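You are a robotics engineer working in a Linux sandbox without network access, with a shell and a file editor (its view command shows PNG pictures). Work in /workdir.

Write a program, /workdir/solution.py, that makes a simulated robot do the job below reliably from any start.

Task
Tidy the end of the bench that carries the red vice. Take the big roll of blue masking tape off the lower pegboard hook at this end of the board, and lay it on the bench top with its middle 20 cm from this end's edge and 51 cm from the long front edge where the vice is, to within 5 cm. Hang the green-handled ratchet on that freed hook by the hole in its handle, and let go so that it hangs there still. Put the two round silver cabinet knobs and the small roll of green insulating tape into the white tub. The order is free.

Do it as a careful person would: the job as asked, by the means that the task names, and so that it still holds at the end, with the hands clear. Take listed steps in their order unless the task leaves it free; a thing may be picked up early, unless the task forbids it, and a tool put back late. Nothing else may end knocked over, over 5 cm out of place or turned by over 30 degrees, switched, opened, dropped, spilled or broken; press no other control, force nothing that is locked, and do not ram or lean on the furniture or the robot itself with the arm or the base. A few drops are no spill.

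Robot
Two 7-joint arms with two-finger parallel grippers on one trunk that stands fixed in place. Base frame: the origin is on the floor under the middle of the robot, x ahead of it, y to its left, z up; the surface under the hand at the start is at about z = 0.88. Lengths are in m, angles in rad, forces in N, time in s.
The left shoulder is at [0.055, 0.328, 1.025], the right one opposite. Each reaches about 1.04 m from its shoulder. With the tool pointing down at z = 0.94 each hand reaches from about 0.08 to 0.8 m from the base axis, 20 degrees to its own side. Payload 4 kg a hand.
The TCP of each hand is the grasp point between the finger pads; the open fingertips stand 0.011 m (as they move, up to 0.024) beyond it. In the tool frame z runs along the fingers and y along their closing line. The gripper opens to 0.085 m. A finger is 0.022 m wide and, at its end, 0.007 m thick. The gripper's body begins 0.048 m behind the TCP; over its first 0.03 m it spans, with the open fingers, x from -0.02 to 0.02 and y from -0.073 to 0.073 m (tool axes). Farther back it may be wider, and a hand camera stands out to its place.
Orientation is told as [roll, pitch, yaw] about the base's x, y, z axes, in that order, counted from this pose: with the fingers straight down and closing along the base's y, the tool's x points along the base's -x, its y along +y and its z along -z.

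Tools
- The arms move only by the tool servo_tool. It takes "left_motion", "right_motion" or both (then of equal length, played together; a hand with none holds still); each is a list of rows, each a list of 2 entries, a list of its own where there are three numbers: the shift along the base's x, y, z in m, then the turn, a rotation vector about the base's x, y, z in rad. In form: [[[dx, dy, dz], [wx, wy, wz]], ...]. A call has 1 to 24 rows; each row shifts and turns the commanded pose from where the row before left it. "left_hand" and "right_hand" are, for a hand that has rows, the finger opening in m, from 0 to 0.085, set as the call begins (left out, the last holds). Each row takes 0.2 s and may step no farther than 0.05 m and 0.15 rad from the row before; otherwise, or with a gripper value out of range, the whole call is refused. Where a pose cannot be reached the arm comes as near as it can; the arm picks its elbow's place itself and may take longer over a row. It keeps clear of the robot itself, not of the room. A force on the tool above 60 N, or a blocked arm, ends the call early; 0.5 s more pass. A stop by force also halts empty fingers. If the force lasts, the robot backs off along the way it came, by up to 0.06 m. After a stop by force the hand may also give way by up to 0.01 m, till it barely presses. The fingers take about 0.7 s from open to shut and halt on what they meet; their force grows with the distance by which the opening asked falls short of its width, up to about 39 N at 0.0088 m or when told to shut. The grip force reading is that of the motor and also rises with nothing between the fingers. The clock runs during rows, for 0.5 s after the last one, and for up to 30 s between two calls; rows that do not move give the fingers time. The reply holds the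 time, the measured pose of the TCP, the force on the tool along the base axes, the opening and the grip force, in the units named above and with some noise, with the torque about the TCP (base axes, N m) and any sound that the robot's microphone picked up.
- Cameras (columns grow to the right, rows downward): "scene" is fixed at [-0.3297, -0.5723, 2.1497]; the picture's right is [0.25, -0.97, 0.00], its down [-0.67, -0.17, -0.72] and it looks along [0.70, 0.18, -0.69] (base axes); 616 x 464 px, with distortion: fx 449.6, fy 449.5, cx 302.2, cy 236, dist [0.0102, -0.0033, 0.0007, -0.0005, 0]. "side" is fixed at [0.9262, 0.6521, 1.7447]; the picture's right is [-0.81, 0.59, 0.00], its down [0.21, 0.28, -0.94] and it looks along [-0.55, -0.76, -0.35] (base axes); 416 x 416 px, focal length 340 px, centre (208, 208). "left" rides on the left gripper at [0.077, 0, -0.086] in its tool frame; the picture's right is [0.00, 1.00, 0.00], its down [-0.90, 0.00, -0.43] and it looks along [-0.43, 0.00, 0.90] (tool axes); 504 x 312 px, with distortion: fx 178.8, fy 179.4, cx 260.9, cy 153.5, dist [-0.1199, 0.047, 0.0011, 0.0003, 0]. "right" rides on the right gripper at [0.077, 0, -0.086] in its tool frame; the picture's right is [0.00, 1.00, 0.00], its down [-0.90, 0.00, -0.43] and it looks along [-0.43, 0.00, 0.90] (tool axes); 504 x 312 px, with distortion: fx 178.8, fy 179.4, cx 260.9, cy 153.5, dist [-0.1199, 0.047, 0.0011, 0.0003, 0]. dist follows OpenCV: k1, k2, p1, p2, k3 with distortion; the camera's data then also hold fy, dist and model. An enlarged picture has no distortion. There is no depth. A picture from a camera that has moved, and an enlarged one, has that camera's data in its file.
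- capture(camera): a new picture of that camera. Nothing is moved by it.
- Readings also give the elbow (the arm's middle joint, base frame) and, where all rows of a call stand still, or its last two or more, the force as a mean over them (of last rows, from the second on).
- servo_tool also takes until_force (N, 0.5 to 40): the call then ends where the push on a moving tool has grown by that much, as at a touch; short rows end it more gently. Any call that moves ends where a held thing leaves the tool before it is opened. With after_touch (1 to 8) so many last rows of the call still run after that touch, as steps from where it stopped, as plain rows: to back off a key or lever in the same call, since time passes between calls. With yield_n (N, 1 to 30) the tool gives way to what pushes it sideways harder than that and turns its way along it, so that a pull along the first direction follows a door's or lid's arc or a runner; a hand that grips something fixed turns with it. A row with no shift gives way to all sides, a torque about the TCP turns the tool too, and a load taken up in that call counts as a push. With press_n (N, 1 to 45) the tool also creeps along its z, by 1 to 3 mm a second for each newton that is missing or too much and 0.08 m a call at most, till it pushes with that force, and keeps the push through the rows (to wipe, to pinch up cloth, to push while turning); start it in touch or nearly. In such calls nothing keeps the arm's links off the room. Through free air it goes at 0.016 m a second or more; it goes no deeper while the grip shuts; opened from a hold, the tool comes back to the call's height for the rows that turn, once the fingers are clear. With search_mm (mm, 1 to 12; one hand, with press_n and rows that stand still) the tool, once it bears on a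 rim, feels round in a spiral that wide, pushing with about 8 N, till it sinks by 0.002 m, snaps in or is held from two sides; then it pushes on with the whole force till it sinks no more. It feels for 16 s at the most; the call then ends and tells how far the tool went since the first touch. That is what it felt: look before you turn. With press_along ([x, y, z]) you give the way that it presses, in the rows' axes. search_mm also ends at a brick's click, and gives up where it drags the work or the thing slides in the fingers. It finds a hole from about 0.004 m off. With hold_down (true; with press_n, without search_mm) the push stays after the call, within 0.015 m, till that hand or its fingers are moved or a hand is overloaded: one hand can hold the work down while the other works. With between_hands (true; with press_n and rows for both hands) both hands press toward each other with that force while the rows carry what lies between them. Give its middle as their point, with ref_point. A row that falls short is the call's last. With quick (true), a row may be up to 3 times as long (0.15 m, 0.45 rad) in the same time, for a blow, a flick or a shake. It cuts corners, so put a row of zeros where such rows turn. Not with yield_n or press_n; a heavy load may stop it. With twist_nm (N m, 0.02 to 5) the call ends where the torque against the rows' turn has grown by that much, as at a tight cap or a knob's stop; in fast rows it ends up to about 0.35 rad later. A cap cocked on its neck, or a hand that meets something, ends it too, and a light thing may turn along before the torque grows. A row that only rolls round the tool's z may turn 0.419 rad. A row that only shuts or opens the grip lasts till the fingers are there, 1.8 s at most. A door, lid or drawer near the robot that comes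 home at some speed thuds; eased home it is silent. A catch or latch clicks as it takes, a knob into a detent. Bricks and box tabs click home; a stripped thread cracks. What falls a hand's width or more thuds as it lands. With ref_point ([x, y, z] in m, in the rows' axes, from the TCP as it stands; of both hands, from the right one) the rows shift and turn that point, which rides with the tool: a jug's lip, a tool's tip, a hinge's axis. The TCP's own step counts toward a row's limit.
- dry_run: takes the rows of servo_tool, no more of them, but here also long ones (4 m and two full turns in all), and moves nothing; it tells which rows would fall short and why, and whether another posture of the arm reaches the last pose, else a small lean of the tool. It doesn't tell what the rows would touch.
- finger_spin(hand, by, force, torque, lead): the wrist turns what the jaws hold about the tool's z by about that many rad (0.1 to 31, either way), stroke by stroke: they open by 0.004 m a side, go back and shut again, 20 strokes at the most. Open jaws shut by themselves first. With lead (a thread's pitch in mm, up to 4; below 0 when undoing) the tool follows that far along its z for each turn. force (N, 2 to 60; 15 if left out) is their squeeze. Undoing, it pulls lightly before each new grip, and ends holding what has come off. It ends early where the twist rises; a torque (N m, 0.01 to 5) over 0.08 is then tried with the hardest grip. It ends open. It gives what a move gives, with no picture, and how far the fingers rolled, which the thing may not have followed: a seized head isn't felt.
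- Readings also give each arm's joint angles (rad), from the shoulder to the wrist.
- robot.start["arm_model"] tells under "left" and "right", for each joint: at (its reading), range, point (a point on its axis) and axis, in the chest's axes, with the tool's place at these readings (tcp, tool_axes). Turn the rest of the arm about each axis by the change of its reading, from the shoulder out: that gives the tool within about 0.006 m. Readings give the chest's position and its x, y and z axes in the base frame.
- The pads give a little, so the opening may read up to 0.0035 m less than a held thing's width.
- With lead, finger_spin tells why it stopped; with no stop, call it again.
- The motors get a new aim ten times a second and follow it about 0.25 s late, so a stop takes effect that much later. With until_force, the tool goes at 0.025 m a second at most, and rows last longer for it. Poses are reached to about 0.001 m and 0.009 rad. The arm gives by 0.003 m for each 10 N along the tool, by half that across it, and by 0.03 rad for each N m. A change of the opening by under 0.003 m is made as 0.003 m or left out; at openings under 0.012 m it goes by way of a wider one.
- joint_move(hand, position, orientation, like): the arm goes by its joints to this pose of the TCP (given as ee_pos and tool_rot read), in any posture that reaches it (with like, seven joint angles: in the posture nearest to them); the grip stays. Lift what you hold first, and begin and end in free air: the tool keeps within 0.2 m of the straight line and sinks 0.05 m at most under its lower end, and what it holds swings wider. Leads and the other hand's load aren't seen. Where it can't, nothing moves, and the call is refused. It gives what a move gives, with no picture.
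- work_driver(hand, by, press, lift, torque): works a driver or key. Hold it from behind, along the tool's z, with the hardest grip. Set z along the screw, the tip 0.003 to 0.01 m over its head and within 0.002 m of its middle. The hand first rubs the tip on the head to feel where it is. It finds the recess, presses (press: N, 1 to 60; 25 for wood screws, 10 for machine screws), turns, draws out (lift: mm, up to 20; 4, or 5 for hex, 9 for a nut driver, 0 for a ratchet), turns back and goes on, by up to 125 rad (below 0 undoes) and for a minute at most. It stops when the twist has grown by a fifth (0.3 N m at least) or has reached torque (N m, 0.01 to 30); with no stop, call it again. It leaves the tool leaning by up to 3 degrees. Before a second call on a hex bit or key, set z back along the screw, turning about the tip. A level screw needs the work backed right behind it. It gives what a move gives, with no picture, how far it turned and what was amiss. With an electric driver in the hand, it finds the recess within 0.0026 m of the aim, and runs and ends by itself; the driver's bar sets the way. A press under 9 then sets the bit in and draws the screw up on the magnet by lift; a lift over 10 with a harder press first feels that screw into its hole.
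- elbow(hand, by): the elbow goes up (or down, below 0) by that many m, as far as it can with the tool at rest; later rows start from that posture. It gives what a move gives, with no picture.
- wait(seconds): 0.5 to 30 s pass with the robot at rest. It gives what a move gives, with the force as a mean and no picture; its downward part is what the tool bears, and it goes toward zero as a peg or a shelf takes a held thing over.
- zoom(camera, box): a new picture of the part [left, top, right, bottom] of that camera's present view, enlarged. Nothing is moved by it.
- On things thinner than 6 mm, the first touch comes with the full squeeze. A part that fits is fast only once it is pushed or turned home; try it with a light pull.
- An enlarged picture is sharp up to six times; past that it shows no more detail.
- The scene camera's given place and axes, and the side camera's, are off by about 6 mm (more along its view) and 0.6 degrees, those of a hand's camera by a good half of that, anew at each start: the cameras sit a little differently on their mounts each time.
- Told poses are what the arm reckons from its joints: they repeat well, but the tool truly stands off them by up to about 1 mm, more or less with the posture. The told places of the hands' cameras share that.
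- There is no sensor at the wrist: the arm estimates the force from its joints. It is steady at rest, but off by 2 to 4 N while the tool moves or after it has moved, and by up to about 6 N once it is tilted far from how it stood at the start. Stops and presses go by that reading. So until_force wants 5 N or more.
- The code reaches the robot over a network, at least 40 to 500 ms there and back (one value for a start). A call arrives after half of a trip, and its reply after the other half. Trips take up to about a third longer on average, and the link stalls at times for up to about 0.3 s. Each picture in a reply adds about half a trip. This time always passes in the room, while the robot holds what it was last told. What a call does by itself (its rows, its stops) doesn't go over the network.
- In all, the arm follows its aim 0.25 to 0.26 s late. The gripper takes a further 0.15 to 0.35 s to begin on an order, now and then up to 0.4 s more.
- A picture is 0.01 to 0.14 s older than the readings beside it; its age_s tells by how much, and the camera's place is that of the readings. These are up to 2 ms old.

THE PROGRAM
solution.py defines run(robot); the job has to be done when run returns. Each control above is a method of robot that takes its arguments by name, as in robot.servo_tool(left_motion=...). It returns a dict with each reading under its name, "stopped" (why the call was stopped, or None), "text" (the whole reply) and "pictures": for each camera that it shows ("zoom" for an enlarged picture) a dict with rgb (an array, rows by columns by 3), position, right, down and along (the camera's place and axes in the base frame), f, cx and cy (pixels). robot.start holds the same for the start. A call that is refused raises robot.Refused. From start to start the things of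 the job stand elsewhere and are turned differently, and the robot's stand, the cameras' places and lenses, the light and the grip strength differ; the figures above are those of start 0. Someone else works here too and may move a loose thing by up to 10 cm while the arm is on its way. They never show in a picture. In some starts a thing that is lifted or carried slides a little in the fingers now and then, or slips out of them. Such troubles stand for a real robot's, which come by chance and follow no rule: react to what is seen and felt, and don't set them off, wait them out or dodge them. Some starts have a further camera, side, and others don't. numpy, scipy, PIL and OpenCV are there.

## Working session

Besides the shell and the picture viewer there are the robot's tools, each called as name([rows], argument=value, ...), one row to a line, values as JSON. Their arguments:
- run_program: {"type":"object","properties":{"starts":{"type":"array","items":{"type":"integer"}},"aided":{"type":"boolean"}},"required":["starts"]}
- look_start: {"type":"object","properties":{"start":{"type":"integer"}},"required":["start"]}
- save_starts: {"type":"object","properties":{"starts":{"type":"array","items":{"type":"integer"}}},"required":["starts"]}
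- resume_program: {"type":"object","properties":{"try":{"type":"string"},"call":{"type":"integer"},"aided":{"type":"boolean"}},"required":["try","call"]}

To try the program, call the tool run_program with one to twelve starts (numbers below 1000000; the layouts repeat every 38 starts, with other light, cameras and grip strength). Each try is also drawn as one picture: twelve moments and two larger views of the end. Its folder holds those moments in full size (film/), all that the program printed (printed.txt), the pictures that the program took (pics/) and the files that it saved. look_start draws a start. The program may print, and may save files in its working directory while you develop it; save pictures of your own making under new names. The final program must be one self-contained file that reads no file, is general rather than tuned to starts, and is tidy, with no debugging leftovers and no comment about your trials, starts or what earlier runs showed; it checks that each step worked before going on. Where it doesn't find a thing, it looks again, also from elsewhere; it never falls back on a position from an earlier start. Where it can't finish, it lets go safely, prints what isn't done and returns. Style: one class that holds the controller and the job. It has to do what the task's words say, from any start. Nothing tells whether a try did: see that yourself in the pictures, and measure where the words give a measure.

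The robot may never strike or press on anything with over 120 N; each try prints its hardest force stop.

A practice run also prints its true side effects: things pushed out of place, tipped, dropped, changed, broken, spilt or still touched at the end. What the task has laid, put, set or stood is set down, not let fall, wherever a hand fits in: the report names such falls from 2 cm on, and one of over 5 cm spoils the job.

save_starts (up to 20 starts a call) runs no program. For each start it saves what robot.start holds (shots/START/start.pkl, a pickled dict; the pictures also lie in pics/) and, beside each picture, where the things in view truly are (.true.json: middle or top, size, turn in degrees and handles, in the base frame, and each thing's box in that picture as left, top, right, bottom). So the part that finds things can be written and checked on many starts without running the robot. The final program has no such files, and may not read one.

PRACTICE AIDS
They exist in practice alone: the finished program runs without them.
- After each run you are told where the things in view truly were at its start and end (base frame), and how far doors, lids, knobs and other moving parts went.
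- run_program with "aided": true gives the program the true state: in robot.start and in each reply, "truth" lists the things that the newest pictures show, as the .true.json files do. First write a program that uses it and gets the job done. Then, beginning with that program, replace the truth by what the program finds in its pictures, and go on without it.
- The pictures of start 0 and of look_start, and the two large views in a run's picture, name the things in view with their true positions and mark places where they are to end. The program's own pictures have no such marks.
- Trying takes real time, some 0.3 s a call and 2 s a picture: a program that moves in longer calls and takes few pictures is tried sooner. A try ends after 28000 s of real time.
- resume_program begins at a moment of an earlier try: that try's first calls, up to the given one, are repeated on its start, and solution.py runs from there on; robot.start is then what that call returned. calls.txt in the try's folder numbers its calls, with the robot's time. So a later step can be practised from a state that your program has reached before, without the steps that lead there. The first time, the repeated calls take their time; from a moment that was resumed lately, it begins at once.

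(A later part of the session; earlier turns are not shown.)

```bash
cd /workdir && sed -n 420,780p main.py
```

```text
        told = self.camera_pose(picture)
        return {'rgb': picture['rgb'], 'f': picture['f'], 'centre': np.array([picture['cx'], picture['cy']]),
                'told': told, 'camera': told @ self.mount, 'cover': cover}

    def colours(self, view, blur=0.7):
        smooth = cv2.GaussianBlur(view['rgb'].astype(np.float32), (0, 0), blur)
        return (np.log(smooth + 6) - self.cast).astype(np.float32)

    def uncovered(self, view):
        """One where neither the hand, its load nor the furniture stands in the picture."""
        mask = np.ones(view['rgb'].shape[:2], np.float32)
        for frame, solid in view['cover'] + [(pose(self.corner), solid) for solid in FURNITURE[:-1]]:
            points = apply(frame, skin([solid], 0.03))
            points = points[apply(inv(view['camera']), points)[:, 2] > 0.02]
            if len(points) > 2:
                cv2.fillConvexPoly(mask, cv2.convexHull(project(view, points).astype(np.int32)), 0)
        return cv2.erode(mask, np.ones((7, 7)))

    def match(self, views, kind, frame, span, cell, angles=(0.0,), count=1):
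        """The best (score, pose) pairs of a thing lying in the frame's xy plane, within span of its origin."""
        margin = int(np.ceil(RADIUS[kind] / cell))
        nx, ny = (int(np.ceil(s / cell)) + margin for s in np.broadcast_to(span, 2))
        x, y = np.meshgrid(np.arange(-nx, nx + 1) * cell, np.arange(-ny, ny + 1) * cell)
        maps = {layer[:2]: [0, 0] for layer in LOOKS[kind]}
        for view in views:
            pixel = norm(view['camera'][:3, 3] - frame[:3, 3]) / view['f']
            colours, mask = self.colours(view, max(0.7, 0.35 * cell / pixel)), self.uncovered(view)
            for (name, height), sums in maps.items():
                points = apply(frame, np.dstack([x, y, np.full_like(x, height)]))
                facing = (unit(points - view['camera'][:3, 3]) @ frame[:3, 2]) ** 12
                weight = facing * cv2.erode(sample(view, mask, points), np.ones((3, 3)))
                sums[0] += weight * cue(sample(view, colours, points), name, cell)
                sums[1] += weight

        def correlate(image, kernel):
            full = cv2.filter2D(image.astype(np.float32), -1, kernel.astype(np.float32))
            return full[margin:-margin, margin:-margin]

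        near = np.s_[ny - margin:ny + margin + 1, nx - margin:nx + margin + 1]
        scores = []
        for angle in angles:
            spun = (x[near] + 1j * y[near]) * np.exp(-1j * angle)
            scores.append(0)
            for name, height, share, outline, sizes in LOOKS[kind]:
                total, weight = maps[name, height]
                mean, kernel = total / (weight + 1e-4), template(outline, sizes, spun.real, spun.imag, cell)
                if name == 'edge':
                    kernel = kernel * np.exp(2j * angle)
                fit = correlate(mean.real, kernel.real) + (name == 'edge' and correlate(mean.imag, kernel.imag))
                seen = correlate(weight / (weight + 1e-4), abs(kernel))
                scores[-1] += share * fit / np.maximum(seen, 0.6 * abs(kernel).sum())
        best, which = np.max(scores, axis=0), np.argmax(scores, axis=0)
        x, y = x[margin:-margin, margin:-margin], y[margin:-margin, margin:-margin]
        found = []
        for _ in range(count):
            at = np.unravel_index(best.argmax(), best.shape)
            found.append((best[at], frame @ pose((x[at], y[at], 0), angles[which[at]] * UP)))
            best[np.hypot(x - x[at], y - y[at]) < 0.028] = -1
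        return found

    def refine(self, views, kind, guess, span=0.012):
        """The score and the exact pose of a thing that lies about at the guess."""
        if kind not in SYMMETRY:
            return self.match(views, kind, guess, span, 0.001)[0]
        guess = self.match(views, kind, guess, span, 0.002, np.arange(-3, 4) * 0.04)[0][1]
        return self.match(views, kind, guess, 0.002, 0.001, np.arange(-2, 3) * 0.012)[0]

    @staticmethod
    def trace(views, frame, strokes, span):
        """Shifts the frame until the strokes in its xy plane, and their mirror images, lie on edges.

        The span is across, upward and in depth as seen. Gives the edges' strength and the shifted frame."""
        lines = [np.linspace(a, b, 2 + int(norm(np.subtract(b, a)) / 0.0008)) * (side, 1)
                 for stroke in strokes for a, b in zip(stroke, stroke[1:]) for side in (-1, 1)]
        starts, ends = (np.pad(np.vstack([line[part] for line in lines]), ((0, 0), (0, 1)))
                        for part in (np.s_[:-1], np.s_[1:]))
        ray = unit(frame[:3, 3] - np.mean([view['camera'][:3, 3] for view in views], axis=0))
        basis = np.array([frame[:3, 0], unit(np.cross(ray, frame[:3, 0])), 2.5 * ray])
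        span = np.divide(span, (1, 1, 2.5))
        for step, blur in ((0.0007, 2.0), (0.00025, 1.2), (0.0001, 1.0)):
            shifts = np.array(list(itertools.product(*(np.arange(-s, s + step / 2, step) for s in span)))) @ basis
            strength = 0
            for view in views:
                smooth = cv2.GaussianBlur(view['rgb'].astype(np.float32), (0, 0), blur)
                along = unit(project(view, apply(frame, ends)) - project(view, apply(frame, starts)))
                points = apply(frame, (starts + ends) / 2) + shifts[:, None]
                across = sum(weight[:, None] * sample(view, cv2.Sobel(smooth, cv2.CV_32F, *order) / 8, points)
                             for weight, order in ((along[:, 1], (1, 0)), (-along[:, 0], (0, 1))))
                strength = strength + np.log1p(np.minimum(norm(across, axis=-1), 30) / 2).mean(1) / len(views)
            frame, span = pose(shifts[strength.argmax()]) @ frame, (1.5 * step, 1.5 * step, 2.5 * step)
        return strength.max(), frame

    def station(self, eye, target, heading=TO_BOARD):
        """The tool's pose that shows the target from eye, in the part of the picture that is free of the hand."""
        along = pose(turn=-heading * UP)[:3, :3] @ unit(np.subtract(target, eye))
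        lean, bank = np.arcsin(along[0]) + 0.14, np.arctan2(along[1], -along[2])
        return tool_pose(eye, heading, lean, bank) @ pose(-self.lens_pose[:3, 3])

    def calibrate(self, views):
        """Finds how the camera sits on its mount, and its colour cast, from the wood of the bench top."""
        def on_bench(view, pixels, mount):
            camera = view['told'] @ mount
            rays = np.c_[(pixels - view['centre']) / view['f'], np.ones(len(pixels))] @ camera[:3, :3].T
            return camera[:2, 3] + rays[:, :2] * (BENCH - camera[2, 3]) / rays[:, 2:]

        def mismatch(error):
            mount = pose(error[:3], error[3:])
            return np.concatenate([(on_bench(a, p, mount) - on_bench(b, q, mount)).ravel()
                                   for a, p, b, q in pairs])

        sift, matcher = cv2.SIFT_create(600, contrastThreshold=0.008), cv2.BFMatcher(crossCheck=True)
        features, pairs = [], []
        for view in views:
            keys, codes = sift.detectAndCompute(cv2.GaussianBlur(view['rgb'][..., 0], (0, 0), 0.8), None)
            if len(keys) > 5:
                features.append((view, np.array([key.pt for key in keys]), codes))
        for (a, p, a_codes), (b, q, b_codes) in itertools.combinations(features, 2):
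            i, j = np.array([(m.queryIdx, m.trainIdx) for m in matcher.match(a_codes, b_codes)]).T
            near = norm(on_bench(a, p[i], self.mount) - on_bench(b, q[j], self.mount), axis=1) < 0.025
            if near.sum() > 5:
                pairs.append((a, p[i[near]], b, q[j[near]]))
        if len(pairs) < len(views):
            raise RuntimeError('the bench top is not seen well enough')
        error = np.zeros(6)
        for scale in (0.004, 0.0015, 0.0007):
            error = least_squares(mismatch, error, loss='cauchy', f_scale=scale, x_scale=0.003).x
        self.mount = pose(error[:3], error[3:])
        for view in views:
            view['camera'] = view['told'] @ self.mount
        pixels = np.log(np.vstack([view['rgb'][::4, ::4].reshape(-1, 3) for view in views]) + 6.0)
        warmth = pixels[:, 0] - pixels[:, 2]
        wood = pixels[(warmth > np.median(warmth)) & (pixels[:, 0] > np.median(pixels[:, 0]))]
        self.cast = np.median(wood - wood[:, :1], axis=0) - (0, -0.36, -0.82)

    def find_corner(self, views):
        """The bench top's corner, from the lines where its wood ends."""
        x, y = np.meshgrid(np.arange(0, 0.9, 0.002), np.arange(-0.65, 0.05, 0.002))
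        points = np.dstack([x, y, np.full_like(x, BENCH)])
        maps = np.array([sample(view, self.colours(view), points, np.nan) for view in views])
        seen = np.isfinite(maps).sum(0)
        mean = np.nansum(maps, axis=0) / np.maximum(seen, 1)

        def edge(woodiness, seen):
            profile = np.percentile(woodiness, 75, axis=0)
            profile = np.maximum(profile, profile.max() - 1)
            covered = seen.mean(0) > 0.5
            rise = np.convolve((profile[3:] - profile[:-3]) * (covered[3:] & covered[:-3]), (1, 1, 1), 'same')
            if rise.max() < 0.3:
                raise RuntimeError("the bench's edges are not found")
            return rise.argmax()

        end = edge((mean @ (2, 0, -1))[25:240, :230], seen[25:240, :230, 0] > 0)
        beside_vice = np.s_[:150:-1, end + 105:]
        front = edge((mean @ (1, 0, -1))[beside_vice].T, seen[beside_vice][..., 0].T > 0)
        return np.array([x[0, end] + 0.003, y[-1 - front, 0] - 0.003, BENCH])

    def find_things(self, views):
        """Notes what lies on the bench. A thing known to be put away has to be seen there more surely."""
        middle, span = pose(self.corner + (0.33, -0.34, 0)), (0.34, 0.35)
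        turn = sum(np.arctan2(tub[1, 0], tub[0, 0]) for tub in self.places('tub'))
        self.things = []
        for kind in COUNTS:
            angles = turn + np.arange(0, SYMMETRY.get(kind, 0.01), 0.1) - np.pi / 2
            cell = 0.002 if kind == 'knob' else 0.004
            rough = self.match(views, kind, middle, span, cell, angles, 8 if kind == 'knob' else 2)
            fits = [self.refine(views, kind, place, 0.006) for _, place in rough
                    if not any(self.overlap(kind, place, *thing) for thing in self.things)]
            for score, place in sorted(fits, key=lambda fit: -fit[0]):
                if any(self.overlap(kind, place, *thing) for thing in self.things):
                    continue
                if score > MATCH[kind] + 0.1 and not self.missing(kind):
                    self.forget(kind)
                if score > MATCH[kind] and self.missing(kind):
                    self.things.append((kind, place))

    def forget(self, kind):
        """Gives up the belief that one thing of this kind is put away."""
        if kind == 'ratchet':
            self.hung = None
        elif self.stowed(kind):
            del self.in_tub[[other for other, _ in self.in_tub].index(kind)]

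    def search_tub(self):
        """Looks into the tub for what is not found outside it."""
        tub = self.the('tub')
        self.travel(self.station(np.minimum(tub[:3, 3] + EYE_HEIGHT * UP, (0.6, 1, 2)), tub[:3, 3]))
        view = self.look(tub[:3, 3], 4)
        for kind, span in (('tape', (0.034, 0.024)), ('knob', (0.048, 0.038))):
            for score, place in self.match([view], kind, tub @ pose(TUB_FLOOR * UP), span, 0.001, count=3):
                spot = inv(tub) @ place
                new = not any(self.overlap(kind, spot, *thing) for thing in self.in_tub)
                if new and score > CLOSE_MATCH[kind] and self.missing(kind):
                    self.in_tub.append((kind, spot))

    @staticmethod
    def overlap(kind, place, other, other_place):
        """Whether a find is only a part of another thing, or of what the tub holds."""
        local = apply(inv(other_place) @ place, [(0, 0, 0.008)])
        if other == 'tub':
            return (abs(local[0, :2]) < (0.075, 0.061)).all()
        return min(distance(local, solid)[0] for solid in SOLIDS[other]) < 0.008

    def look_around(self, stations):
        """Pictures of the bench from those of the stations where the hand and its load have room."""
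        views = []
        for x, y, dx, dy, heading in stations:
            target = (x + dx, y + dy, BENCH)
            tool = self.station((x, y, BENCH + EYE_HEIGHT), target, heading)
            if self.corner is None:
                self.move(tool)
            elif self.gaps(tool[None], self.body(self.opening, self.held), self.obstacles()).min() > 0.015:
                self.travel(tool)
            else:
                continue
            views.append(self.look(target, 2))
        return views

    def survey(self):
        """Looks over this end of the bench, and again from elsewhere if something is missing."""
        views = []
        for stations in (STATIONS, MORE_STATIONS):
            views += self.look_around(stations)
            if self.corner is None:
                self.calibrate(views)
                self.corner = self.find_corner(views)
            self.find_things(views)
            if self.places('tub') and any(map(self.missing, TUB_SPOTS)):
                self.search_tub()
            if not any(self.missing(kind) for kind in COUNTS if kind != 'roll' or self.roll_down):
                return

    # ---------------------------------------------------------------- planning

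    def places(self, kind):
        return [place for other, place in self.things if other == kind]

    def stowed(self, kind):
        return [other for other, _ in self.in_tub].count(kind)

    def holding(self, kind):
        return self.held is not None and self.held[0] == kind

    def missing(self, kind):
        put_away = self.hung is not None if kind == 'ratchet' else self.stowed(kind)
        return len(self.places(kind)) + self.holding(kind) + put_away < COUNTS[kind]

    def the(self, kind):
        if not self.places(kind):
            raise RuntimeError(f'the {kind} is not found')
        return self.places(kind)[0]

    def obstacles(self, but=None):
        """(pose, solid) of the furniture and of all known things, but for the one at this pose."""
        things = self.things + [(kind, tub @ spot) for tub in self.places('tub') for kind, spot in self.in_tub]
        things += [] if self.hung is None else [('ratchet', self.hung)]
        return ([(pose(self.corner), solid) for solid in FURNITURE]
                + [(place, solid) for kind, place in things if place is not but for solid in SOLIDS[kind]])

    @staticmethod
    def body(opening, held=None):
        """Points of the hand and its load, in the tool's frame."""
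        load = [apply(inv(held[1]), skin(SOLIDS[held[0]], 0.012))] if held else []
        return np.vstack([hand_points(opening)] + load)

    @staticmethod
    def gaps(tools, points, obstacles):
        """The room between the points, carried to each pose, and each obstacle."""
        points = points.astype(np.float32)
        return np.array([distance(apply((inv(frame) @ tools).astype(np.float32), points), solid).min(-1)
                         for frame, solid in obstacles]).T

    @staticmethod
    def holds(kind):
        """The ways to hold a thing, as poses of the tool in its frame."""
        leans, width, grips = {
            'tape': ((0, 0.2, -0.2, 0.35, -0.35), 0.017, [(0, 0.022, 0.005, 0), (0, -0.022, 0.005, 0)]),
            'roll': ((0.3, 0), 0.018, [(0, 0.047, 0.005, 0), (0, -0.047, 0.005, 0)]),
            'knob': ((0, 0.25, -0.25, 0.5, -0.5), 0.032, [(0, 0, 0.0025, 0)]),
            'ratchet': ((0, 0.3, -0.3), 0.016, [(0.0275, 0, 0.0035, 0), (0.0275, 0, 0.0035, np.pi)]),
        }[kind]
        return [pose((x, y, z), heading * UP)
                @ backed(tool_pose((0.01 * np.sin(lean), 0, 0.011 * abs(np.sin(lean))), 0, lean), fingertip(width))
                for lean in leans for x, y, z, heading in grips]

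    @staticmethod
    def turned(place, count=24):
        return [place @ pose(turn=angle * UP) for angle in np.arange(count) * 2 * np.pi / count]

    def rank(self, places, costs, hold, points, obstacles):
        """(cost, place, way out) for the places that the hand can reach with this hold, the best first."""
        def crowding(gaps):
            return np.exp(-np.maximum(gaps, -0.02) / 0.004).sum(1)

        tools = np.array(places) @ hold
        near = [(frame, solid) for frame, solid in obstacles
                if distance(apply(inv(frame), tools[:, :3, 3]), solid).min() < 0.3]
        twist = wrap(np.arctan2(tools[:, 1, 0], tools[:, 0, 0]) - bearing(tools[:, :3, 3].T)) + 0.8
        costs = costs + 0.02 * twist ** 2 + 0.6 * (1 + tools[:, 2, 2])
        for failed in self.failed:
            costs += 2 * (norm((tools - failed)[:, :3, 3], axis=1) < 0.015) * (tools[:, :3, 0] @ failed[:3, 0] > 0.9)
        order = np.argsort(costs + crowding(self.gaps(tools, points, near)))
        picks = np.array(list(itertools.islice((i for i in order if reachable(tools[i])), 80)), int)
        plans = []
        for exits, extra in ((-tools[:, :3, 2], 0), (np.tile(UP, (len(tools), 1)), 0.05)):
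            usable = [i for i in picks if reachable(pose(HOVER * exits[i]) @ tools[i])]
            if usable:
                gaps = np.min([self.gaps(np.array([pose(back * exits[i]) for i in usable]) @ tools[usable], points, near)
                               for back in np.linspace(0, HOVER, 9)], axis=0)
                plans += [(costs[i] + crowd + extra, places[i], HOVER * exits[i])
                          for i, crowd, gap in zip(usable, crowding(gaps), gaps.min(1)) if gap > -0.003]
        return sorted(plans, key=lambda plan: plan[0])

    def tub_places(self, kind, tub):
        """(pose, cost) of the spots in the tub; the cost tells how badly the other knobs then fit in."""
        def spots(of):
            grid = itertools.product(*(np.union1d(ticks, np.negative(ticks)) for ticks in TUB_SPOTS[of]))
            return [spot for spot in grid if np.hypot(*spot) < 0.05]

        def squeeze(filled, knobs):
            if not knobs:
                return 0
            costs = [4]
            for spot, overhang in overhung.items():
                room = min(np.hypot(spot[0] - x, spot[1] - y) - RADIUS[other] for other, (x, y) in filled)
                if room > 0.014:
                    costs.append(overhang + ramp(room, 0.028, 0.014) + squeeze(filled + [('knob', spot)], knobs - 1))
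            return min(costs)

        overhung = {}
        for x, y in spots('knob'):
            column = apply(tub, [(x, y, z) for z in np.arange(0.05, 0.25, 0.01)]) - self.corner
            room = min(distance(column, solid).min() for solid in FURNITURE)
            overhung[x, y] = min(3, np.exp((0.015 - room) / 0.012)) + 0.5 * (abs(x) > 0.03)
        filled = [(other, spot[:2, 3]) for other, spot in self.in_tub]
        knobs = max(0, 2 - [other for other, _ in filled + [(kind, None)]].count('knob'))
        costs = {(x, y): squeeze(filled + [(kind, (x, y))], knobs) - 25 * np.hypot(x, y) for x, y in spots(kind)}
        return [(tub @ pose((x, y, TUB_FLOOR + height)), cost + 80 * height)
                for (x, y), cost in costs.items() for height in RELEASE_HEIGHTS]

    def bench_places(self, angles):
        """Poses all over the part of the bench that lies between the vice and the pegboard."""
        return [pose(self.corner + (x, y, 0), angle * UP) for x in np.arange(0.06, 0.46, 0.035)
                for y in np.arange(-0.58, -0.22, 0.035) for angle in angles]

    def destinations(self, kind):
        """The poses where a thing of this kind may be set down, and what speaks against each."""
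        if kind == 'ratchet':
            keep_free = [(pose(self.corner + ROLL_GOAL), solid) for solid in SOLIDS['roll']]
            points = self.body(OPENINGS[kind][0], (kind, HANGING_HOLD))
            places = self.bench_places(np.pi / 2 + np.array((-0.3, 0, 0.3)))
            costs = np.array([0.3 * abs(place[0, 0]) + abs(place[0, 3] - 0.5) for place in places])
            obstacles = self.obstacles(*self.places(kind)) + keep_free
            options = [(place, cost) for cost, place, _ in self.rank(places, costs, HANGING_HOLD, points, obstacles)]
        elif kind == 'roll':
            shifts = itertools.product((-0.024, -0.012, 0, 0.012, 0.024), repeat=2)
            options = [(place, 25 * np.hypot(x, y)) for x, y in shifts
                       for place in self.turned(pose(self.corner + ROLL_GOAL + (x, y, 0)))]
        else:
            options = [(place, cost) for spot, cost in self.tub_places(kind, self.the('tub'))
                       for place in self.turned(spot)]
        if not options:
```

```bash
cd /workdir && sed -n 780,1120p main.py; cat dev.py; cat mk.py; cat e.py
```

```text
        if not options:
            raise RuntimeError(f'there is no room for the {kind}')
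        return [place for place, _ in options], np.array([cost for _, cost in options])

    def plan_put(self, kind, hold, destinations, source=None):
        points = self.body(OPENINGS[kind][3], (kind, hold))
        return self.rank(*destinations, hold, points, self.obstacles(source))

    def plan_pick(self, kind, place, hold):
        stances = [place] if kind in SYMMETRY else self.turned(place)
        return self.rank(stances, 0, hold, self.body(OPENINGS[kind][0]), self.obstacles(place))

    # ---------------------------------------------------------------- handling

    def spot(self, kind, place):
        """Looks at a thing from where the hand is; gives its pose, or None if it is not there."""
        view = self.look(place[:3, 3] + 0.015 * UP, 3 if RADIUS[kind] < 0.05 else 2)
        there, beside = self.match([view], kind, place, 0.001, 0.001)[0], self.refine([view], kind, place, 0.03)
        score, seen = beside if beside[0] > there[0] + 0.15 else there
        return seen if score > CLOSE_MATCH[kind] else None

    def confirm(self, kind, place):
        """The exact pose of a thing that should still lie at this place."""
        seen = self.spot(kind, place)
        if seen is None or norm((seen - place)[:3, 3]) > 0.006 or norm(turn_between(place, seen)) > 0.06:
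            raise RuntimeError(f'the {kind} is not where it was seen before')
        return seen

    def grasp(self, kind, hold, target):
        """Moves in with open fingers and shuts them on the thing."""
        opening, least, most, _ = OPENINGS[kind]
        outside = self.aim
        if self.move(target, touch=8) and norm((self.aim - target)[:3, 3]) > 0.003:
            trouble = f'the fingers touched something on their way to the {kind}'
        elif not least < self.set_fingers(0) < most:
            trouble = f'the fingers did not shut on the {kind}'
        else:
            self.held = (kind, hold)
            return
        self.failed.append(target)
        self.set_fingers(opening)
        self.move(outside)
        raise RuntimeError(trouble)

    def pick(self, kind, place, hold, stance, way_out):
        self.travel(pose(way_out) @ stance @ hold, OPENINGS[kind][0])
        target = self.confirm(kind, stance) @ hold
        self.grasp(kind, hold, target)
        self.things = [thing for thing in self.things if thing[1] is not place]
        self.move(pose(way_out) @ target, step=0.02)

    def fetch(self, kind):
        """Takes a thing from the bench with the hold that leaves most room there and where it is to go."""
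        self.set_aside()
        place, destinations, plans = self.the(kind), self.destinations(kind), []
        for hold in self.holds(kind):
            for cost, *pick in self.plan_pick(kind, place, hold)[:1]:
                plans += [(cost + put[0], hold, *pick) for put in self.plan_put(kind, hold, destinations, place)[:1]]
        if not plans:
            raise RuntimeError(f'there is no room to move the {kind}')
        self.pick(kind, place, *min(plans, key=lambda plan: plan[0])[1:])

    def put(self, place, way_out, tub=None):
        """Sets the held thing down, on the bench or into the tub at that pose, and notes where it then lies."""
        kind, hold = self.held
        self.travel(pose(way_out) @ place @ hold)
        if tub is not None:
            place = self.confirm('tub', tub) @ inv(tub) @ place
        target = place @ hold
        floor = BENCH + TUB_FLOOR * (tub is not None)
        self.move(target, pose(-0.004 * UP * (place[2, 3] < floor + 0.001)) @ target, touch=6)
        if (self.tool() @ inv(hold))[2, 3] - floor > (0.014 if tub is None else 0.022):
            self.failed.append(target)
            self.move(pose(way_out) @ target)
            raise RuntimeError(f'something is in the way of the {kind}')
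        self.held = None
        self.set_fingers(max(OPENINGS[kind][3], self.reading['right_opening'] + 0.005))
        self.move(pose(way_out) @ target, step=0.02)
        seen = self.spot(kind, pose((floor - place[2, 3]) * UP) @ place)
        if seen is None:
            raise RuntimeError(f'the {kind} is not seen where it was set down')
        if tub is None:
            self.things.append((kind, seen))
        else:
            self.in_tub.append((kind, inv(self.confirm('tub', tub)) @ seen))

    def set_aside(self):
        """Lays what the hand holds, if anything, on a free part of the bench."""
        if self.held:
            places = self.bench_places(np.arange(8) * np.pi / 4)
            costs = np.array([float(norm(place[:3, 3] - self.corner - ROLL_GOAL) < 0.16) for place in places])
            plans = self.plan_put(*self.held, (places, costs))
            if not plans:
                raise RuntimeError(f'there is no room to set the {self.held[0]} down')
            self.put(*plans[0][1:])

    def deliver(self, kind):
        """Takes a thing to where it belongs: into the tub, or to its place on the bench."""
        if not self.holding(kind):
            self.fetch(kind)
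        plans = self.plan_put(*self.held, self.destinations(kind))
        if plans:
            self.put(*plans[0][1:], self.the('tub') if kind in TUB_SPOTS else None)
        else:
            self.set_aside()

    # ---------------------------------------------------------------- the job

    def find_roll(self):
        """The pose of the roll on its hook."""
        middle, views = self.corner + ROLL_AREA, []
        for offset in ((-0.06, 0.2, 0.01), (-0.02, 0.2, -0.06), (-0.1, 0.2, -0.06)):
            self.travel(tool_pose(middle + offset, TO_BOARD + 0.2, 1.67), OPENINGS['roll'][0])
            views.append(self.look(middle, 3))
        fits = [self.match(views, 'roll', pose(middle + (0, depth, 0), (-np.pi / 2, 0, 0)), 0.025, 0.001)[0]
                for depth in np.arange(-0.04, -0.01, 0.002)]
        score, place = max(fits, key=lambda fit: fit[0])
        if score < MATCH['roll']:
            raise RuntimeError('the roll is not found on its hook')
        return place

    def unhook_roll(self):
        """Takes the roll by its near wall, and lifts it along the hook and over its upturned tips."""
        place = self.find_roll()
        grip = tool_pose(place[:3, 3] + (-0.047, 0.0295, -0.0055), TO_BOARD, np.radians(110))
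        outside = pose((0, 0.06, 0)) @ grip
        self.travel(outside)
        self.grasp('roll', inv(place) @ grip, grip)
        self.roll_down = True
        lifts = (0, 0.004, 0.0075), (-0.002, 0.032, 0.0125), (-0.004, 0.042, 0.0365), (-0.004, 0.117, 0.0385)
        if self.move(*(pose(lift) @ grip for lift in lifts), touch=20):
            self.move(grip, touch=20)
            self.held = None
            self.set_fingers(OPENINGS['roll'][0])
            self.move(outside)
            raise RuntimeError('the roll caught on its hook')

    def roll_laid(self):
        return any(norm(place[:3, 3] - self.corner - ROLL_GOAL) < 0.04 for place in self.places('roll'))

    def lay_roll(self):
        if not self.holding('roll') and not self.places('roll'):
            self.set_aside()
            self.unwind()
            self.unhook_roll()
        self.deliver('roll')

    def hanging_pick(self):
        """The plan to take the ratchet for hanging, if it lies right for that and clear of the roll's place."""
        place = self.the('ratchet')
        goal = apply(inv(place), [self.corner + ROLL_GOAL + 0.01 * UP])
        clear = self.roll_laid() or min(distance(goal, solid)[0] for solid in SOLIDS['ratchet']) > 0.085
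        plans = self.plan_pick('ratchet', place, HANGING_HOLD) if clear and place[1, 0] > 0.85 else []
        return plans[0][1:] if plans and plans[0][0] < 0.9 else None

    def ratchet_ready(self):
        if self.places('ratchet') and not self.holding('roll'):
            return self.hanging_pick() is not None
        return not self.holding('ratchet')

    def over_tip(self, height, slope, swing, offset=(0, 0)):
        """The tool's pose that has the middle of the ratchet's hole this high over the prong's tip.

        The hole's axis rises by slope, and crosses the prong's halfway along the part that is in the hole.
        The ratchet is swung about the prong toward the robot."""
        below = np.clip((height + 0.008) / 2, 0, 0.008)
        crossing = self.tip @ pose((0, height - below, 0), (0, swing, 0)) @ pose(turn=(slope - PRONG_SLOPE, 0, 0))
        crossing = crossing[:, [2, 0, 1, 3]] * (-1, -1, 1, 1)
        return crossing @ pose((*offset, below)) @ inv(HOLE) @ self.held[1]

    def stance(self):
        """The slope and swing at which the arm reaches over the prong with the hole best in line with it."""
        stances = sorted(itertools.product(np.radians((62, 60, 58, 56)), np.radians(range(0, 45, 5))),
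                         key=lambda stance: stance[1] - 6 * stance[0])
        return next((s for s in stances if reachable(self.over_tip(0.022, *s), -0.004)), stances[-1])

    def find_prong(self):
        """Notes the frame of the near prong's tip, seen over the held ratchet from three places."""
        guess, views = pose(self.corner + PRONG_AREA, (PRONG_SLOPE, 0, 0)), []
        self.tip = guess
        stand = self.over_tip(0.01, np.radians(60), self.stance()[1]) @ pose((-0.05, 0, -0.055))
        while not reachable(pose((0.05, 0, 0)) @ stand):
            stand = pose((-0.01, 0, 0)) @ stand
        for shift in ((0.05, 0, 0), (-0.05, 0, 0), (0, 0, 0.01)):
            self.travel(pose(shift) @ stand)
            views.append(self.look(guess[:3, 3] - 0.008 * UP, 6))
        strength, prongs = self.trace(views, guess, PRONG_STROKES, (0.007, 0.007, 0.012))
        if strength < 1.3:
            raise RuntimeError("the hook's prongs are not found")
        self.tip = prongs @ pose((-PRONG_GAP / 2, 0, 0))

    def find_hole(self):
        """Notes how the ratchet sits in the fingers; gives how far its hole is from where it was."""
        hole = self.tool() @ inv(self.held[1]) @ HOLE
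        view = self.look(hole[:3, 3] + 0.005 * hole[:3, 2], 6)
        strength, seen = self.trace([view], hole @ pose(turn=np.pi / 2 * UP), HANDLE_STROKES, (0.006, 0.016, 0.012))
        if strength < 1.5:
            raise RuntimeError("the ratchet's handle is not where it should be in the hand")
        pinch = (self.tool() @ pose((0, 0, 0.016)))[:3, 3]
        swivel = np.cross(unit(hole[:3, 3] - pinch), unit(seen[:3, 3] - pinch))
        seen[:3, :3] = pose(turn=swivel)[:3, :3] @ hole[:3, :3]
        self.held = ('ratchet', HOLE @ inv(seen) @ self.tool())
        return seen[:3, 3] - hole[:3, 3]

    def settle(self, target):
        """Moves to the target and takes out what the arm lacks at the ratchet's hole."""
        self.move(target, step=0.01)
        hole = inv(self.held[1]) @ HOLE
        self.move(pose((target @ hole - self.tool() @ hole)[:3, 3]) @ self.aim)
        return self.aim @ inv(target)

    def thread(self):
        """Lowers the ratchet's hole over the near prong, as far as the prong's tip is straight."""
        self.find_prong()
        self.find_hole()
        slope, swing = self.stance()
        for offset in ((0, 0), (0.0025, 0), (-0.0025, 0), (0, 0.0025), (0, -0.0025)):
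            self.move(backed(self.over_tip(0.022, slope, swing), 0.04))
            self.find_hole()
            self.move(self.over_tip(0.02, slope, swing, offset), step=0.02)
            self.find_hole()
            lack = self.settle(self.over_tip(0.013, slope, swing, offset))
            self.move(lack @ self.over_tip(0.002, slope, swing, offset), step=0.003)
            hold = self.held[1]
            if self.find_hole() @ self.tip[:3, 1] < 0.003:
                self.held = ('ratchet', hold)
                self.move(lack @ self.over_tip(-0.009, slope, swing, offset), step=0.003)
                self.find_hole()
                self.held = ('ratchet', hold)
                if self.caught():
                    self.move(lack @ self.over_tip(-0.012, np.radians(53), swing), step=0.003, touch=8)
                    self.find_hole()
                    return
            self.move(self.over_tip(0.022, slope, swing), step=0.01)
        raise RuntimeError('the hole does not go over the prong')

    def caught(self):
        """Whether the prong holds the ratchet back when the hand draws it away a little."""
        start = self.aim
        away = (self.tool() @ inv(self.held[1]))[:3, 0]
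        held_back = self.move(pose(0.009 * away) @ start, step=0.0015, touch=6)
        self.move(start)
        return held_back

    def seat(self):
        """Pushes the ratchet down to the prong's bend, with a finger on either side of the tip."""
        off = unit((0, 1, 1))
        stances = [tool_pose(self.tip[:3, 3] - 0.012 * UP, TO_BOARD + swing, lean) @ pose((0.011, 0, -0.024))
                   for swing in np.radians(range(0, 45, 5)) for lean in np.radians((88, 94, 100))]
        seated = next((s for s in stances if reachable(pose(0.035 * off) @ s)), stances[-1])
        above = pose(0.035 * off) @ seated
        self.move(backed(above, 0.08), above, step=0.03, opening=0.012)
        self.move(pose(-0.016 * off) @ seated, step=0.004, touch=28)
        self.move(above, backed(above, 0.08), pose(-0.05 * UP) @ backed(above, 0.15), step=0.03)

    def check_hanging(self):
        """Waits until two looks show the ratchet at rest below the prong."""
        place = pose(self.tip[:3, 3] - (0, 0.007, 0.016), (-0.85, 0, 0)) @ pose(turn=np.pi / 2 * UP) @ inv(HOLE)
        last = None
        for _ in range(8):
            self.robot.wait(seconds=2)
            score, seen = self.refine([self.look(place[:3, 3], 2)], 'ratchet', place, 0.03)
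            if score > CLOSE_MATCH['ratchet']:
                if last is not None and norm((seen - last)[:3, 3]) < 0.002:
                    self.hung = seen
                    return
                last = seen
        raise RuntimeError('the ratchet is not seen hanging still')

    def hang_ratchet(self):
        self.set_aside()
        if not self.places('roll'):
            raise RuntimeError('the hook is not free')
        if self.places('ratchet') or self.tip is None:
            plan = self.hanging_pick()
            if not plan:
                raise RuntimeError('the ratchet does not lie right to be taken for hanging')
            self.unwind()
            self.pick('ratchet', self.the('ratchet'), HANGING_HOLD, *plan)
            try:
                self.thread()
            except RuntimeError:
                self.move(*(pose((0, y, 0.028)) @ self.aim for y in (0.012, 0.08)), touch=20)
                raise
            self.held = None
            self.set_fingers(0.036)
            self.move(self.aim @ pose((0.012, 0, -0.06)), self.aim @ pose((0.012, 0, -0.09)), step=0.015)
        else:
            self.travel(tool_pose(self.tip[:3, 3] + (-0.04, 0.23, -0.03), TO_BOARD + 0.2, np.pi / 2))
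        self.seat()
        self.check_hanging()

    def attempt(self, step):
        """Runs a step; tells what it gives, or True if it went wrong."""
        try:
            return step()
        except (RuntimeError, self.robot.Refused) as trouble:
            print(f'Trouble: {trouble}.')
            return True

    def work(self):
        """Works on the first open goal until a fresh survey shows none, surveying anew after any trouble."""
        goals = {
            'putting the green tape into the tub': (lambda: self.stowed('tape'), lambda: self.deliver('tape')),
            'putting both knobs into the tub': (lambda: self.stowed('knob') == 2, lambda: self.deliver('knob')),
            'laying the ratchet ready': (self.ratchet_ready, lambda: self.deliver('ratchet')),
            'laying the blue roll at its place': (self.roll_laid, self.lay_roll),
            'hanging the ratchet on the hook': (lambda: self.hung is not None, self.hang_ratchet)}
        tries = Counter()

        def open_goals():
            return [name for name, (done, _) in goals.items() if not done()]

        def one_round():
            self.unwind()
            self.survey()
            acted = False
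            while names := [name for name in open_goals() if tries[name] < TRIES]:
                tries[names[0]] += 1
                acted = True
                goals[names[0]][1]()
            return acted

        for _ in range(ROUNDS):
            if not self.attempt(one_round):
                break
        for step in (self.set_aside, self.unwind):
            for _ in range(TRIES):
                if not self.attempt(step):
                    break
        print('Not done: ' + '; '.join(open_goals()) + '.' if open_goals() else 'The job is done.')


def run(robot):
    BenchJob(robot).work()


# ======================= dev only =======================
import pickle, time, traceback
LOG = []; STATE = None; EXPERIMENT = None
def log(*a):
    LOG.append(' '.join(str(x) for x in a))
def f3(p): return '(' + ' '.join('%.4f' % x for x in p) + ')'
def show(T):
    return f3(T[:3, 3]) + ' yaw %.1f' % np.degrees(np.arctan2(T[1, 0], T[0, 0]))
def showt(T):
    return f3(T[:3, 3]) + ' hlb ' + str(np.degrees(tool_angles(T)).round().tolist())
class Dev(BenchJob):
    def __init__(self, robot):
        if 'right' not in robot.start.get('pictures', {}):
            robot.start['pictures'] = robot.capture(camera='right')['pictures']
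        super().__init__(robot); self.views = []; self.states = []
    def follow(self, poses, opening=None, touch=None):
        try: return super().follow(poses, opening, touch)
        finally:
            r = self.reading
            log('  mv t=%.1f' % r['clock'], showt(self.tool()), 'err', ((self.tool() - poses[-1])[:3, 3] * 1000).round(1), 'w', r['right_opening'], 'F', r['right_contact_force'], 'q', np.round(r['right_joint angles'], 1).tolist(), 'el %.2f' % r['right_elbow'][2], (r['stopped'] or '')[:90], r['text'][:300] if norm((self.tool() - poses[-1])[:3, 3]) > 0.012 and not r['stopped'] else '')
    def look(self, target, zoom):
        v = super().look(target, zoom); v['tool'] = self.tool(); v['target'] = np.array(target); self.views.append(v); return v
    def spot(self, kind, place):
        ref = self.refine; out = []
        self.refine = lambda *a: (out.append(ref(*a)), out[-1])[1]
        try: return super().spot(kind, place)
        finally:
            del self.refine; log('SPOT', kind, 'view', len(self.views) - 1, 'score %.2f' % out[0][0], show(out[0][1]), 'shift', ((out[0][1] - place)[:2, 3] * 1000).round(1))
            self.views[-1]['spot'] = (kind, place)
    def survey(self, *a):
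        super().survey(*a); log('SURVEY corner', f3(self.corner), *[k + show(p) for k, p in self.things], 'tub:', [k for k, _ in self.in_tub])
    def find_things(self, views):
        ref = self.refine; out = []
        self.refine = lambda v, k, *a: (out.append((k, ref(v, k, *a))), out[-1][1])[1]
        try: return super().find_things(views)
        finally:
            del self.refine; log('SCORES', *[k + str([round(float(r[0]), 2) for kk, r in sorted(out, key=lambda o: -o[1][0]) if kk == k][:3]) for k in COUNTS])
    def find_roll(self):
        p = super().find_roll(); log('ROLL', f3(p[:3, 3] - self.corner)); return p
    def trace(self, views, frame, strokes, span):
        sc, F = BenchJob.trace(views, frame, strokes, span); log('TRACE', 'prong' if len(views) > 1 else 'cap', 'view', len(self.views) - 1, '%.2f' % sc, f3(F[:3, 3]), 'shift', ((F - frame)[:3, 3] * 1000).round(1)); return sc, F
    def caught(self):
        r = super().caught(); log('CAUGHT', r); return r
    def check_hanging(self):
        ref = self.refine
        def f(*a):
            r = ref(*a); log('HANG view', len(self.views) - 1, 'score %.2f' % r[0], show(r[1])); return r
        self.refine = f
        try: return super().check_hanging()
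        finally: del self.refine
    def snap(self, name):
        st = {k: v for k, v in self.__dict__.items() if k not in ('robot', 'views', 'states', 'lens', 'reading')}
        self.states.append((name, self.reading['clock'], pickle.loads(pickle.dumps(st)))); log('STEP', name, 't', self.reading['clock'])
for _n in ('deliver', 'unhook_roll', 'hang_ratchet', 'put', 'pick', 'thread', 'seat'):
    def _w(n=_n):
        def f(self, *a):
            self.snap(n + ' ' + ' '.join(x for x in a if isinstance(x, str))); return getattr(BenchJob, n)(self, *a)
        return f
    setattr(Dev, _n, _w())
_print = print
def print(*a):
    _print(*a); log('PRINT', *a)
def finish(job):
    job.snap('end')
    open('log.txt', 'w').write('\n'.join(LOG) + '\n')
    pickle.dump({'views': job.views, 'states': job.states, 'mount': job.mount, 'cast': job.cast, 'corner': job.corner}, open('dev.pkl', 'wb'))
def run(robot):
    job = Dev(robot)
    if STATE: job.__dict__.update(pickle.loads(bytes.fromhex(STATE)))
    try: (EXPERIMENT or Dev.work)(job)
    except Exception: print(traceback.format_exc()[-900:])
    finish(job)
# mk.py [run_dir state_index|-] [experiment.py]  -> solution.py
import sys,pickle
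src=open('main.py').read()+open('dev.py').read()
a=sys.argv[1:]
if a and a[0].startswith('runs'):
    d=pickle.load(open(a[0]+'/dev.pkl','rb'))
    if len(a)<2: print([(i,s[0],s[1]) for i,s in enumerate(d['states'])]); sys.exit()
    name,t,st=d['states'][int(a[1])]
    calls=[l.split() for l in open(a[0]+'/calls.txt') if l[0].isdigit()]
    print('state',name,t,'-> call',[c[0] for c in calls if float(c[1])<=t+0.25][-1])
    src+='\nSTATE=%r\n'%pickle.dumps(st).hex(); a=a[2:]
for f in a: src+='\n'+open(f).read()
open('solution.py','w').write(src)
def EXPERIMENT(j):
    j.reading=j.robot.wait(seconds=0.5); j.aim=j.tool()
    def tr(tag):
        r=j.robot.capture(camera='right'); th=r['truth']; th=th['things'] if isinstance(th,dict) else th
        t=[t for t in th if t['name']=='ratchet']
        if not t: print(tag,'unseen'); return j.the('ratchet')
        t=t[0]
        h=unit(np.subtract(t['centre'],t['handles'][0])); print(tag,t['centre'],'tilt',t['tilt'],'head down' if h[2]<0 else 'head up',t['yaw'],'lean %.0f'%np.degrees(tool_angles(j.tool())[1]),'z %.4f'%j.tool()[2,3])
        return pose((*t['centre'][:2],BENCH),np.radians(t['yaw'])%np.pi*UP)
    j.travel(backed(j.the('ratchet')@HANGING_HOLD,0.12),0.04)
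    for x,z in ((0.033,0.0275),(0.041,0.0275),(0.049,0.0275),(0.056,0.0275)):
        place=tr('lies')
        H=tool_pose((x,0,z),np.pi,np.radians(55)); T=place@H
        j.travel(backed(T,0.1),0.04); j.move(T); j.set_fingers(0); print(x,j.reading['right_opening'],(j.tool()-T)[2,3]); j.move(pose(0.06*UP)@T,step=0.02)
        j.robot.wait(seconds=5); tr('  lifted')
        for w in (0.0150,0.0160):
            j.set_fingers(0.0105 if w==0.015 else 0.0135); j.robot.wait(seconds=2); tr('  loose %.4f F %.0f'%(j.reading['right_opening'],j.reading['right_gripper_force']))
        j.move(T,touch=10); j.set_fingers(0.04); j.move(backed(T,0.1))
```

```bash
cd /workdir && ls runs/031_start4/pics | head -40; cat runs/031_start4/printed.txt | head -40; cat tools.py | head -40; cat runs/030_start4/printed.txt | head -40; cat runs/029_start4/printed.txt | head
```

```text
266_right.json
266_right.png
269_right.json
269_right.png
275_right.json
275_right.png
278_right.json
278_right.png
281_right.json
281_right.png
286_right.json
286_right.png
292_right.json
292_right.png
295_right.json
295_right.png
298_right.json
298_right.png
303_right.json
303_right.png
309_right.json
309_right.png
312_right.json
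312_right.png
315_right.json
315_right.png
319_right.json
319_right.png
326_right.json
326_right.png
329_right.json
329_right.png
332_right.json
332_right.png
lies unseen
0.033 0.0157 0.0014000000000000679
  lifted unseen
  loose 0.0157 F 22 unseen
  loose 0.0157 F 22 unseen
lies unseen
0.041 0.015 0.0015000000000000568
  lifted unseen
  loose 0.0150 F 22 unseen
  loose 0.0150 F 21 unseen
lies unseen
0.049 0.0147 0.000500000000000056
  lifted unseen
  loose 0.0147 F 22 unseen
  loose 0.0143 F 22 unseen
lies unseen
0.056 0.0143 0.000500000000000056
  lifted unseen
  loose 0.0143 F 22 unseen
  loose 0.0136 F 0 unseen
import numpy as np, cv2, glob, sys
def mos(L,n,size=None):
    if size: L=[cv2.resize(x,size,interpolation=cv2.INTER_AREA) for x in L]
    h=max(x.shape[0] for x in L); w=max(x.shape[1] for x in L)
    L=[np.pad(x,((0,h-x.shape[0]),(0,w-x.shape[1]),(0,0))) for x in L]
    while len(L)%n: L.append(np.zeros_like(L[0]))
    return np.vstack([np.hstack(L[i:i+n]) for i in range(0,len(L),n)])
def lab(f):
    im=cv2.imread(f); cv2.putText(im,f.split('/')[-1][:-4],(3,14),0,0.45,(0,255,255),1); return im
if __name__=='__main__':
    out,n=sys.argv[1],int(sys.argv[2])
    cv2.imwrite(out,mos([lab(f) for f in sys.argv[3:]],n))
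import json
def load(f):
    f=f.replace('.png','').replace('.json','')
    p=json.load(open(f+'.json'))
    for k in ('position','right','down','along','dist'):
        if k in p: p[k]=np.array(p[k],float)
    p['rgb']=cv2.imread(f+'.png')[...,::-1].copy(); return p
def tri(obs):
    from lib import ray,unit,proj
    A=np.zeros((3,3)); b=np.zeros(3)
    for p,uv in obs:
        d=unit(ray(p,uv)); M=np.eye(3)-np.outer(d,d); A+=M; b+=M@p['position']
    X=np.linalg.solve(A,b); return X,[np.round(proj(p,X)-uv,1) for p,uv in obs]
def rect(p,O,e1,e2,r1,r2,res,grid=None,gamma=0.7):
    from lib import proj
    a=np.arange(r1[0],r1[1],res); b=np.arange(r2[0],r2[1],res)
    X=np.asarray(O)+a[None,:,None]*np.asarray(e1)+b[:,None,None]*np.asarray(e2)
    uv=proj(p,X).astype('float32'); im=cv2.remap(p['rgb'][...,::-1].copy(),uv[...,0],uv[...,1],cv2.INTER_LINEAR)
    im=(255*(im/255.)**gamma).astype('uint8')
    if grid:
        for v in np.arange(np.ceil(r2[0]/grid)*grid,r2[1],grid):
            y=int(round((v-r2[0])/res)); im[min(y,len(b)-1),::3]=(0,255,255); cv2.putText(im,'%d'%round(v*1000),(0,y),0,0.35,(0,255,255))
        for v in np.arange(np.ceil(r1[0]/grid)*grid,r1[1],grid):
            x=int(round((v-r1[0])/res)); im[::3,min(x,len(a)-1)]=(0,255,255); cv2.putText(im,'%d'%round(v*1000),(x,len(b)-3),0,0.35,(0,255,255))
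    return im
Traceback (most recent call last):
  File "solution.py", line 1186, in run
    try: (EXPERIMENT or Dev.work)(job)
         ~~~~~~~~~~~~~~~~~~~~~~~~^^^^^
  File "solution.py", line 1200, in EXPERIMENT
    place=tr('lies')
  File "solution.py", line 1196, in tr
    t=[t for t in th if t['name']=='ratchet'][0]
      ~~~~~~~~~~~~~~~~~~~~~~~~~~~~~~~~~~~~~~~^^^
IndexError: list index out of range

Traceback (most recent call last):
  File "solution.py", line 1186, in run
    try: (EXPERIMENT or Dev.work)(job)
         ~~~~~~~~~~~~~~~~~~~~~~~~^^^^^
  File "solution.py", line 1202, in EXPERIMENT
    print(x,'low',(j.find_hole()*1000).round(1))
                   ~~~~~~~~~~~^^
  File "solution.py", line 977, in find_hole
    raise RuntimeError("the ratchet's handle is not where it should be in the hand")
RuntimeError: the ratchet's handle is not where it should be in the hand
```

```bash
cd /workdir && cd runs/031_start4/pics && python3 ../../../tools.py /workdir/tmp.png 3 275_right.png 278_right.png 281_right.png 292_right.png 295_right.png 298_right.png 309_right.png 312_right.png 315_right.png 326_right.png 329_right.png 332_right.png; cat ../../030_start4/log.txt | tail -20 | cut -c1-220
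```

```text
PRINT Traceback (most recent call last):
  File "solution.py", line 1186, in run
    try: (EXPERIMENT or Dev.work)(job)
         ~~~~~~~~~~~~~~~~~~~~~~~~^^^^^
  File "solution.py", line 1200, in EXPERIMENT
    place=tr('lies')
  File "solution.py", line 1196, in tr
    t=[t for t in th if t['name']=='ratchet'][0]
      ~~~~~~~~~~~~~~~~~~~~~~~~~~~~~~~~~~~~~~~^^^
IndexError: list index out of range

STEP end t 586.9
```

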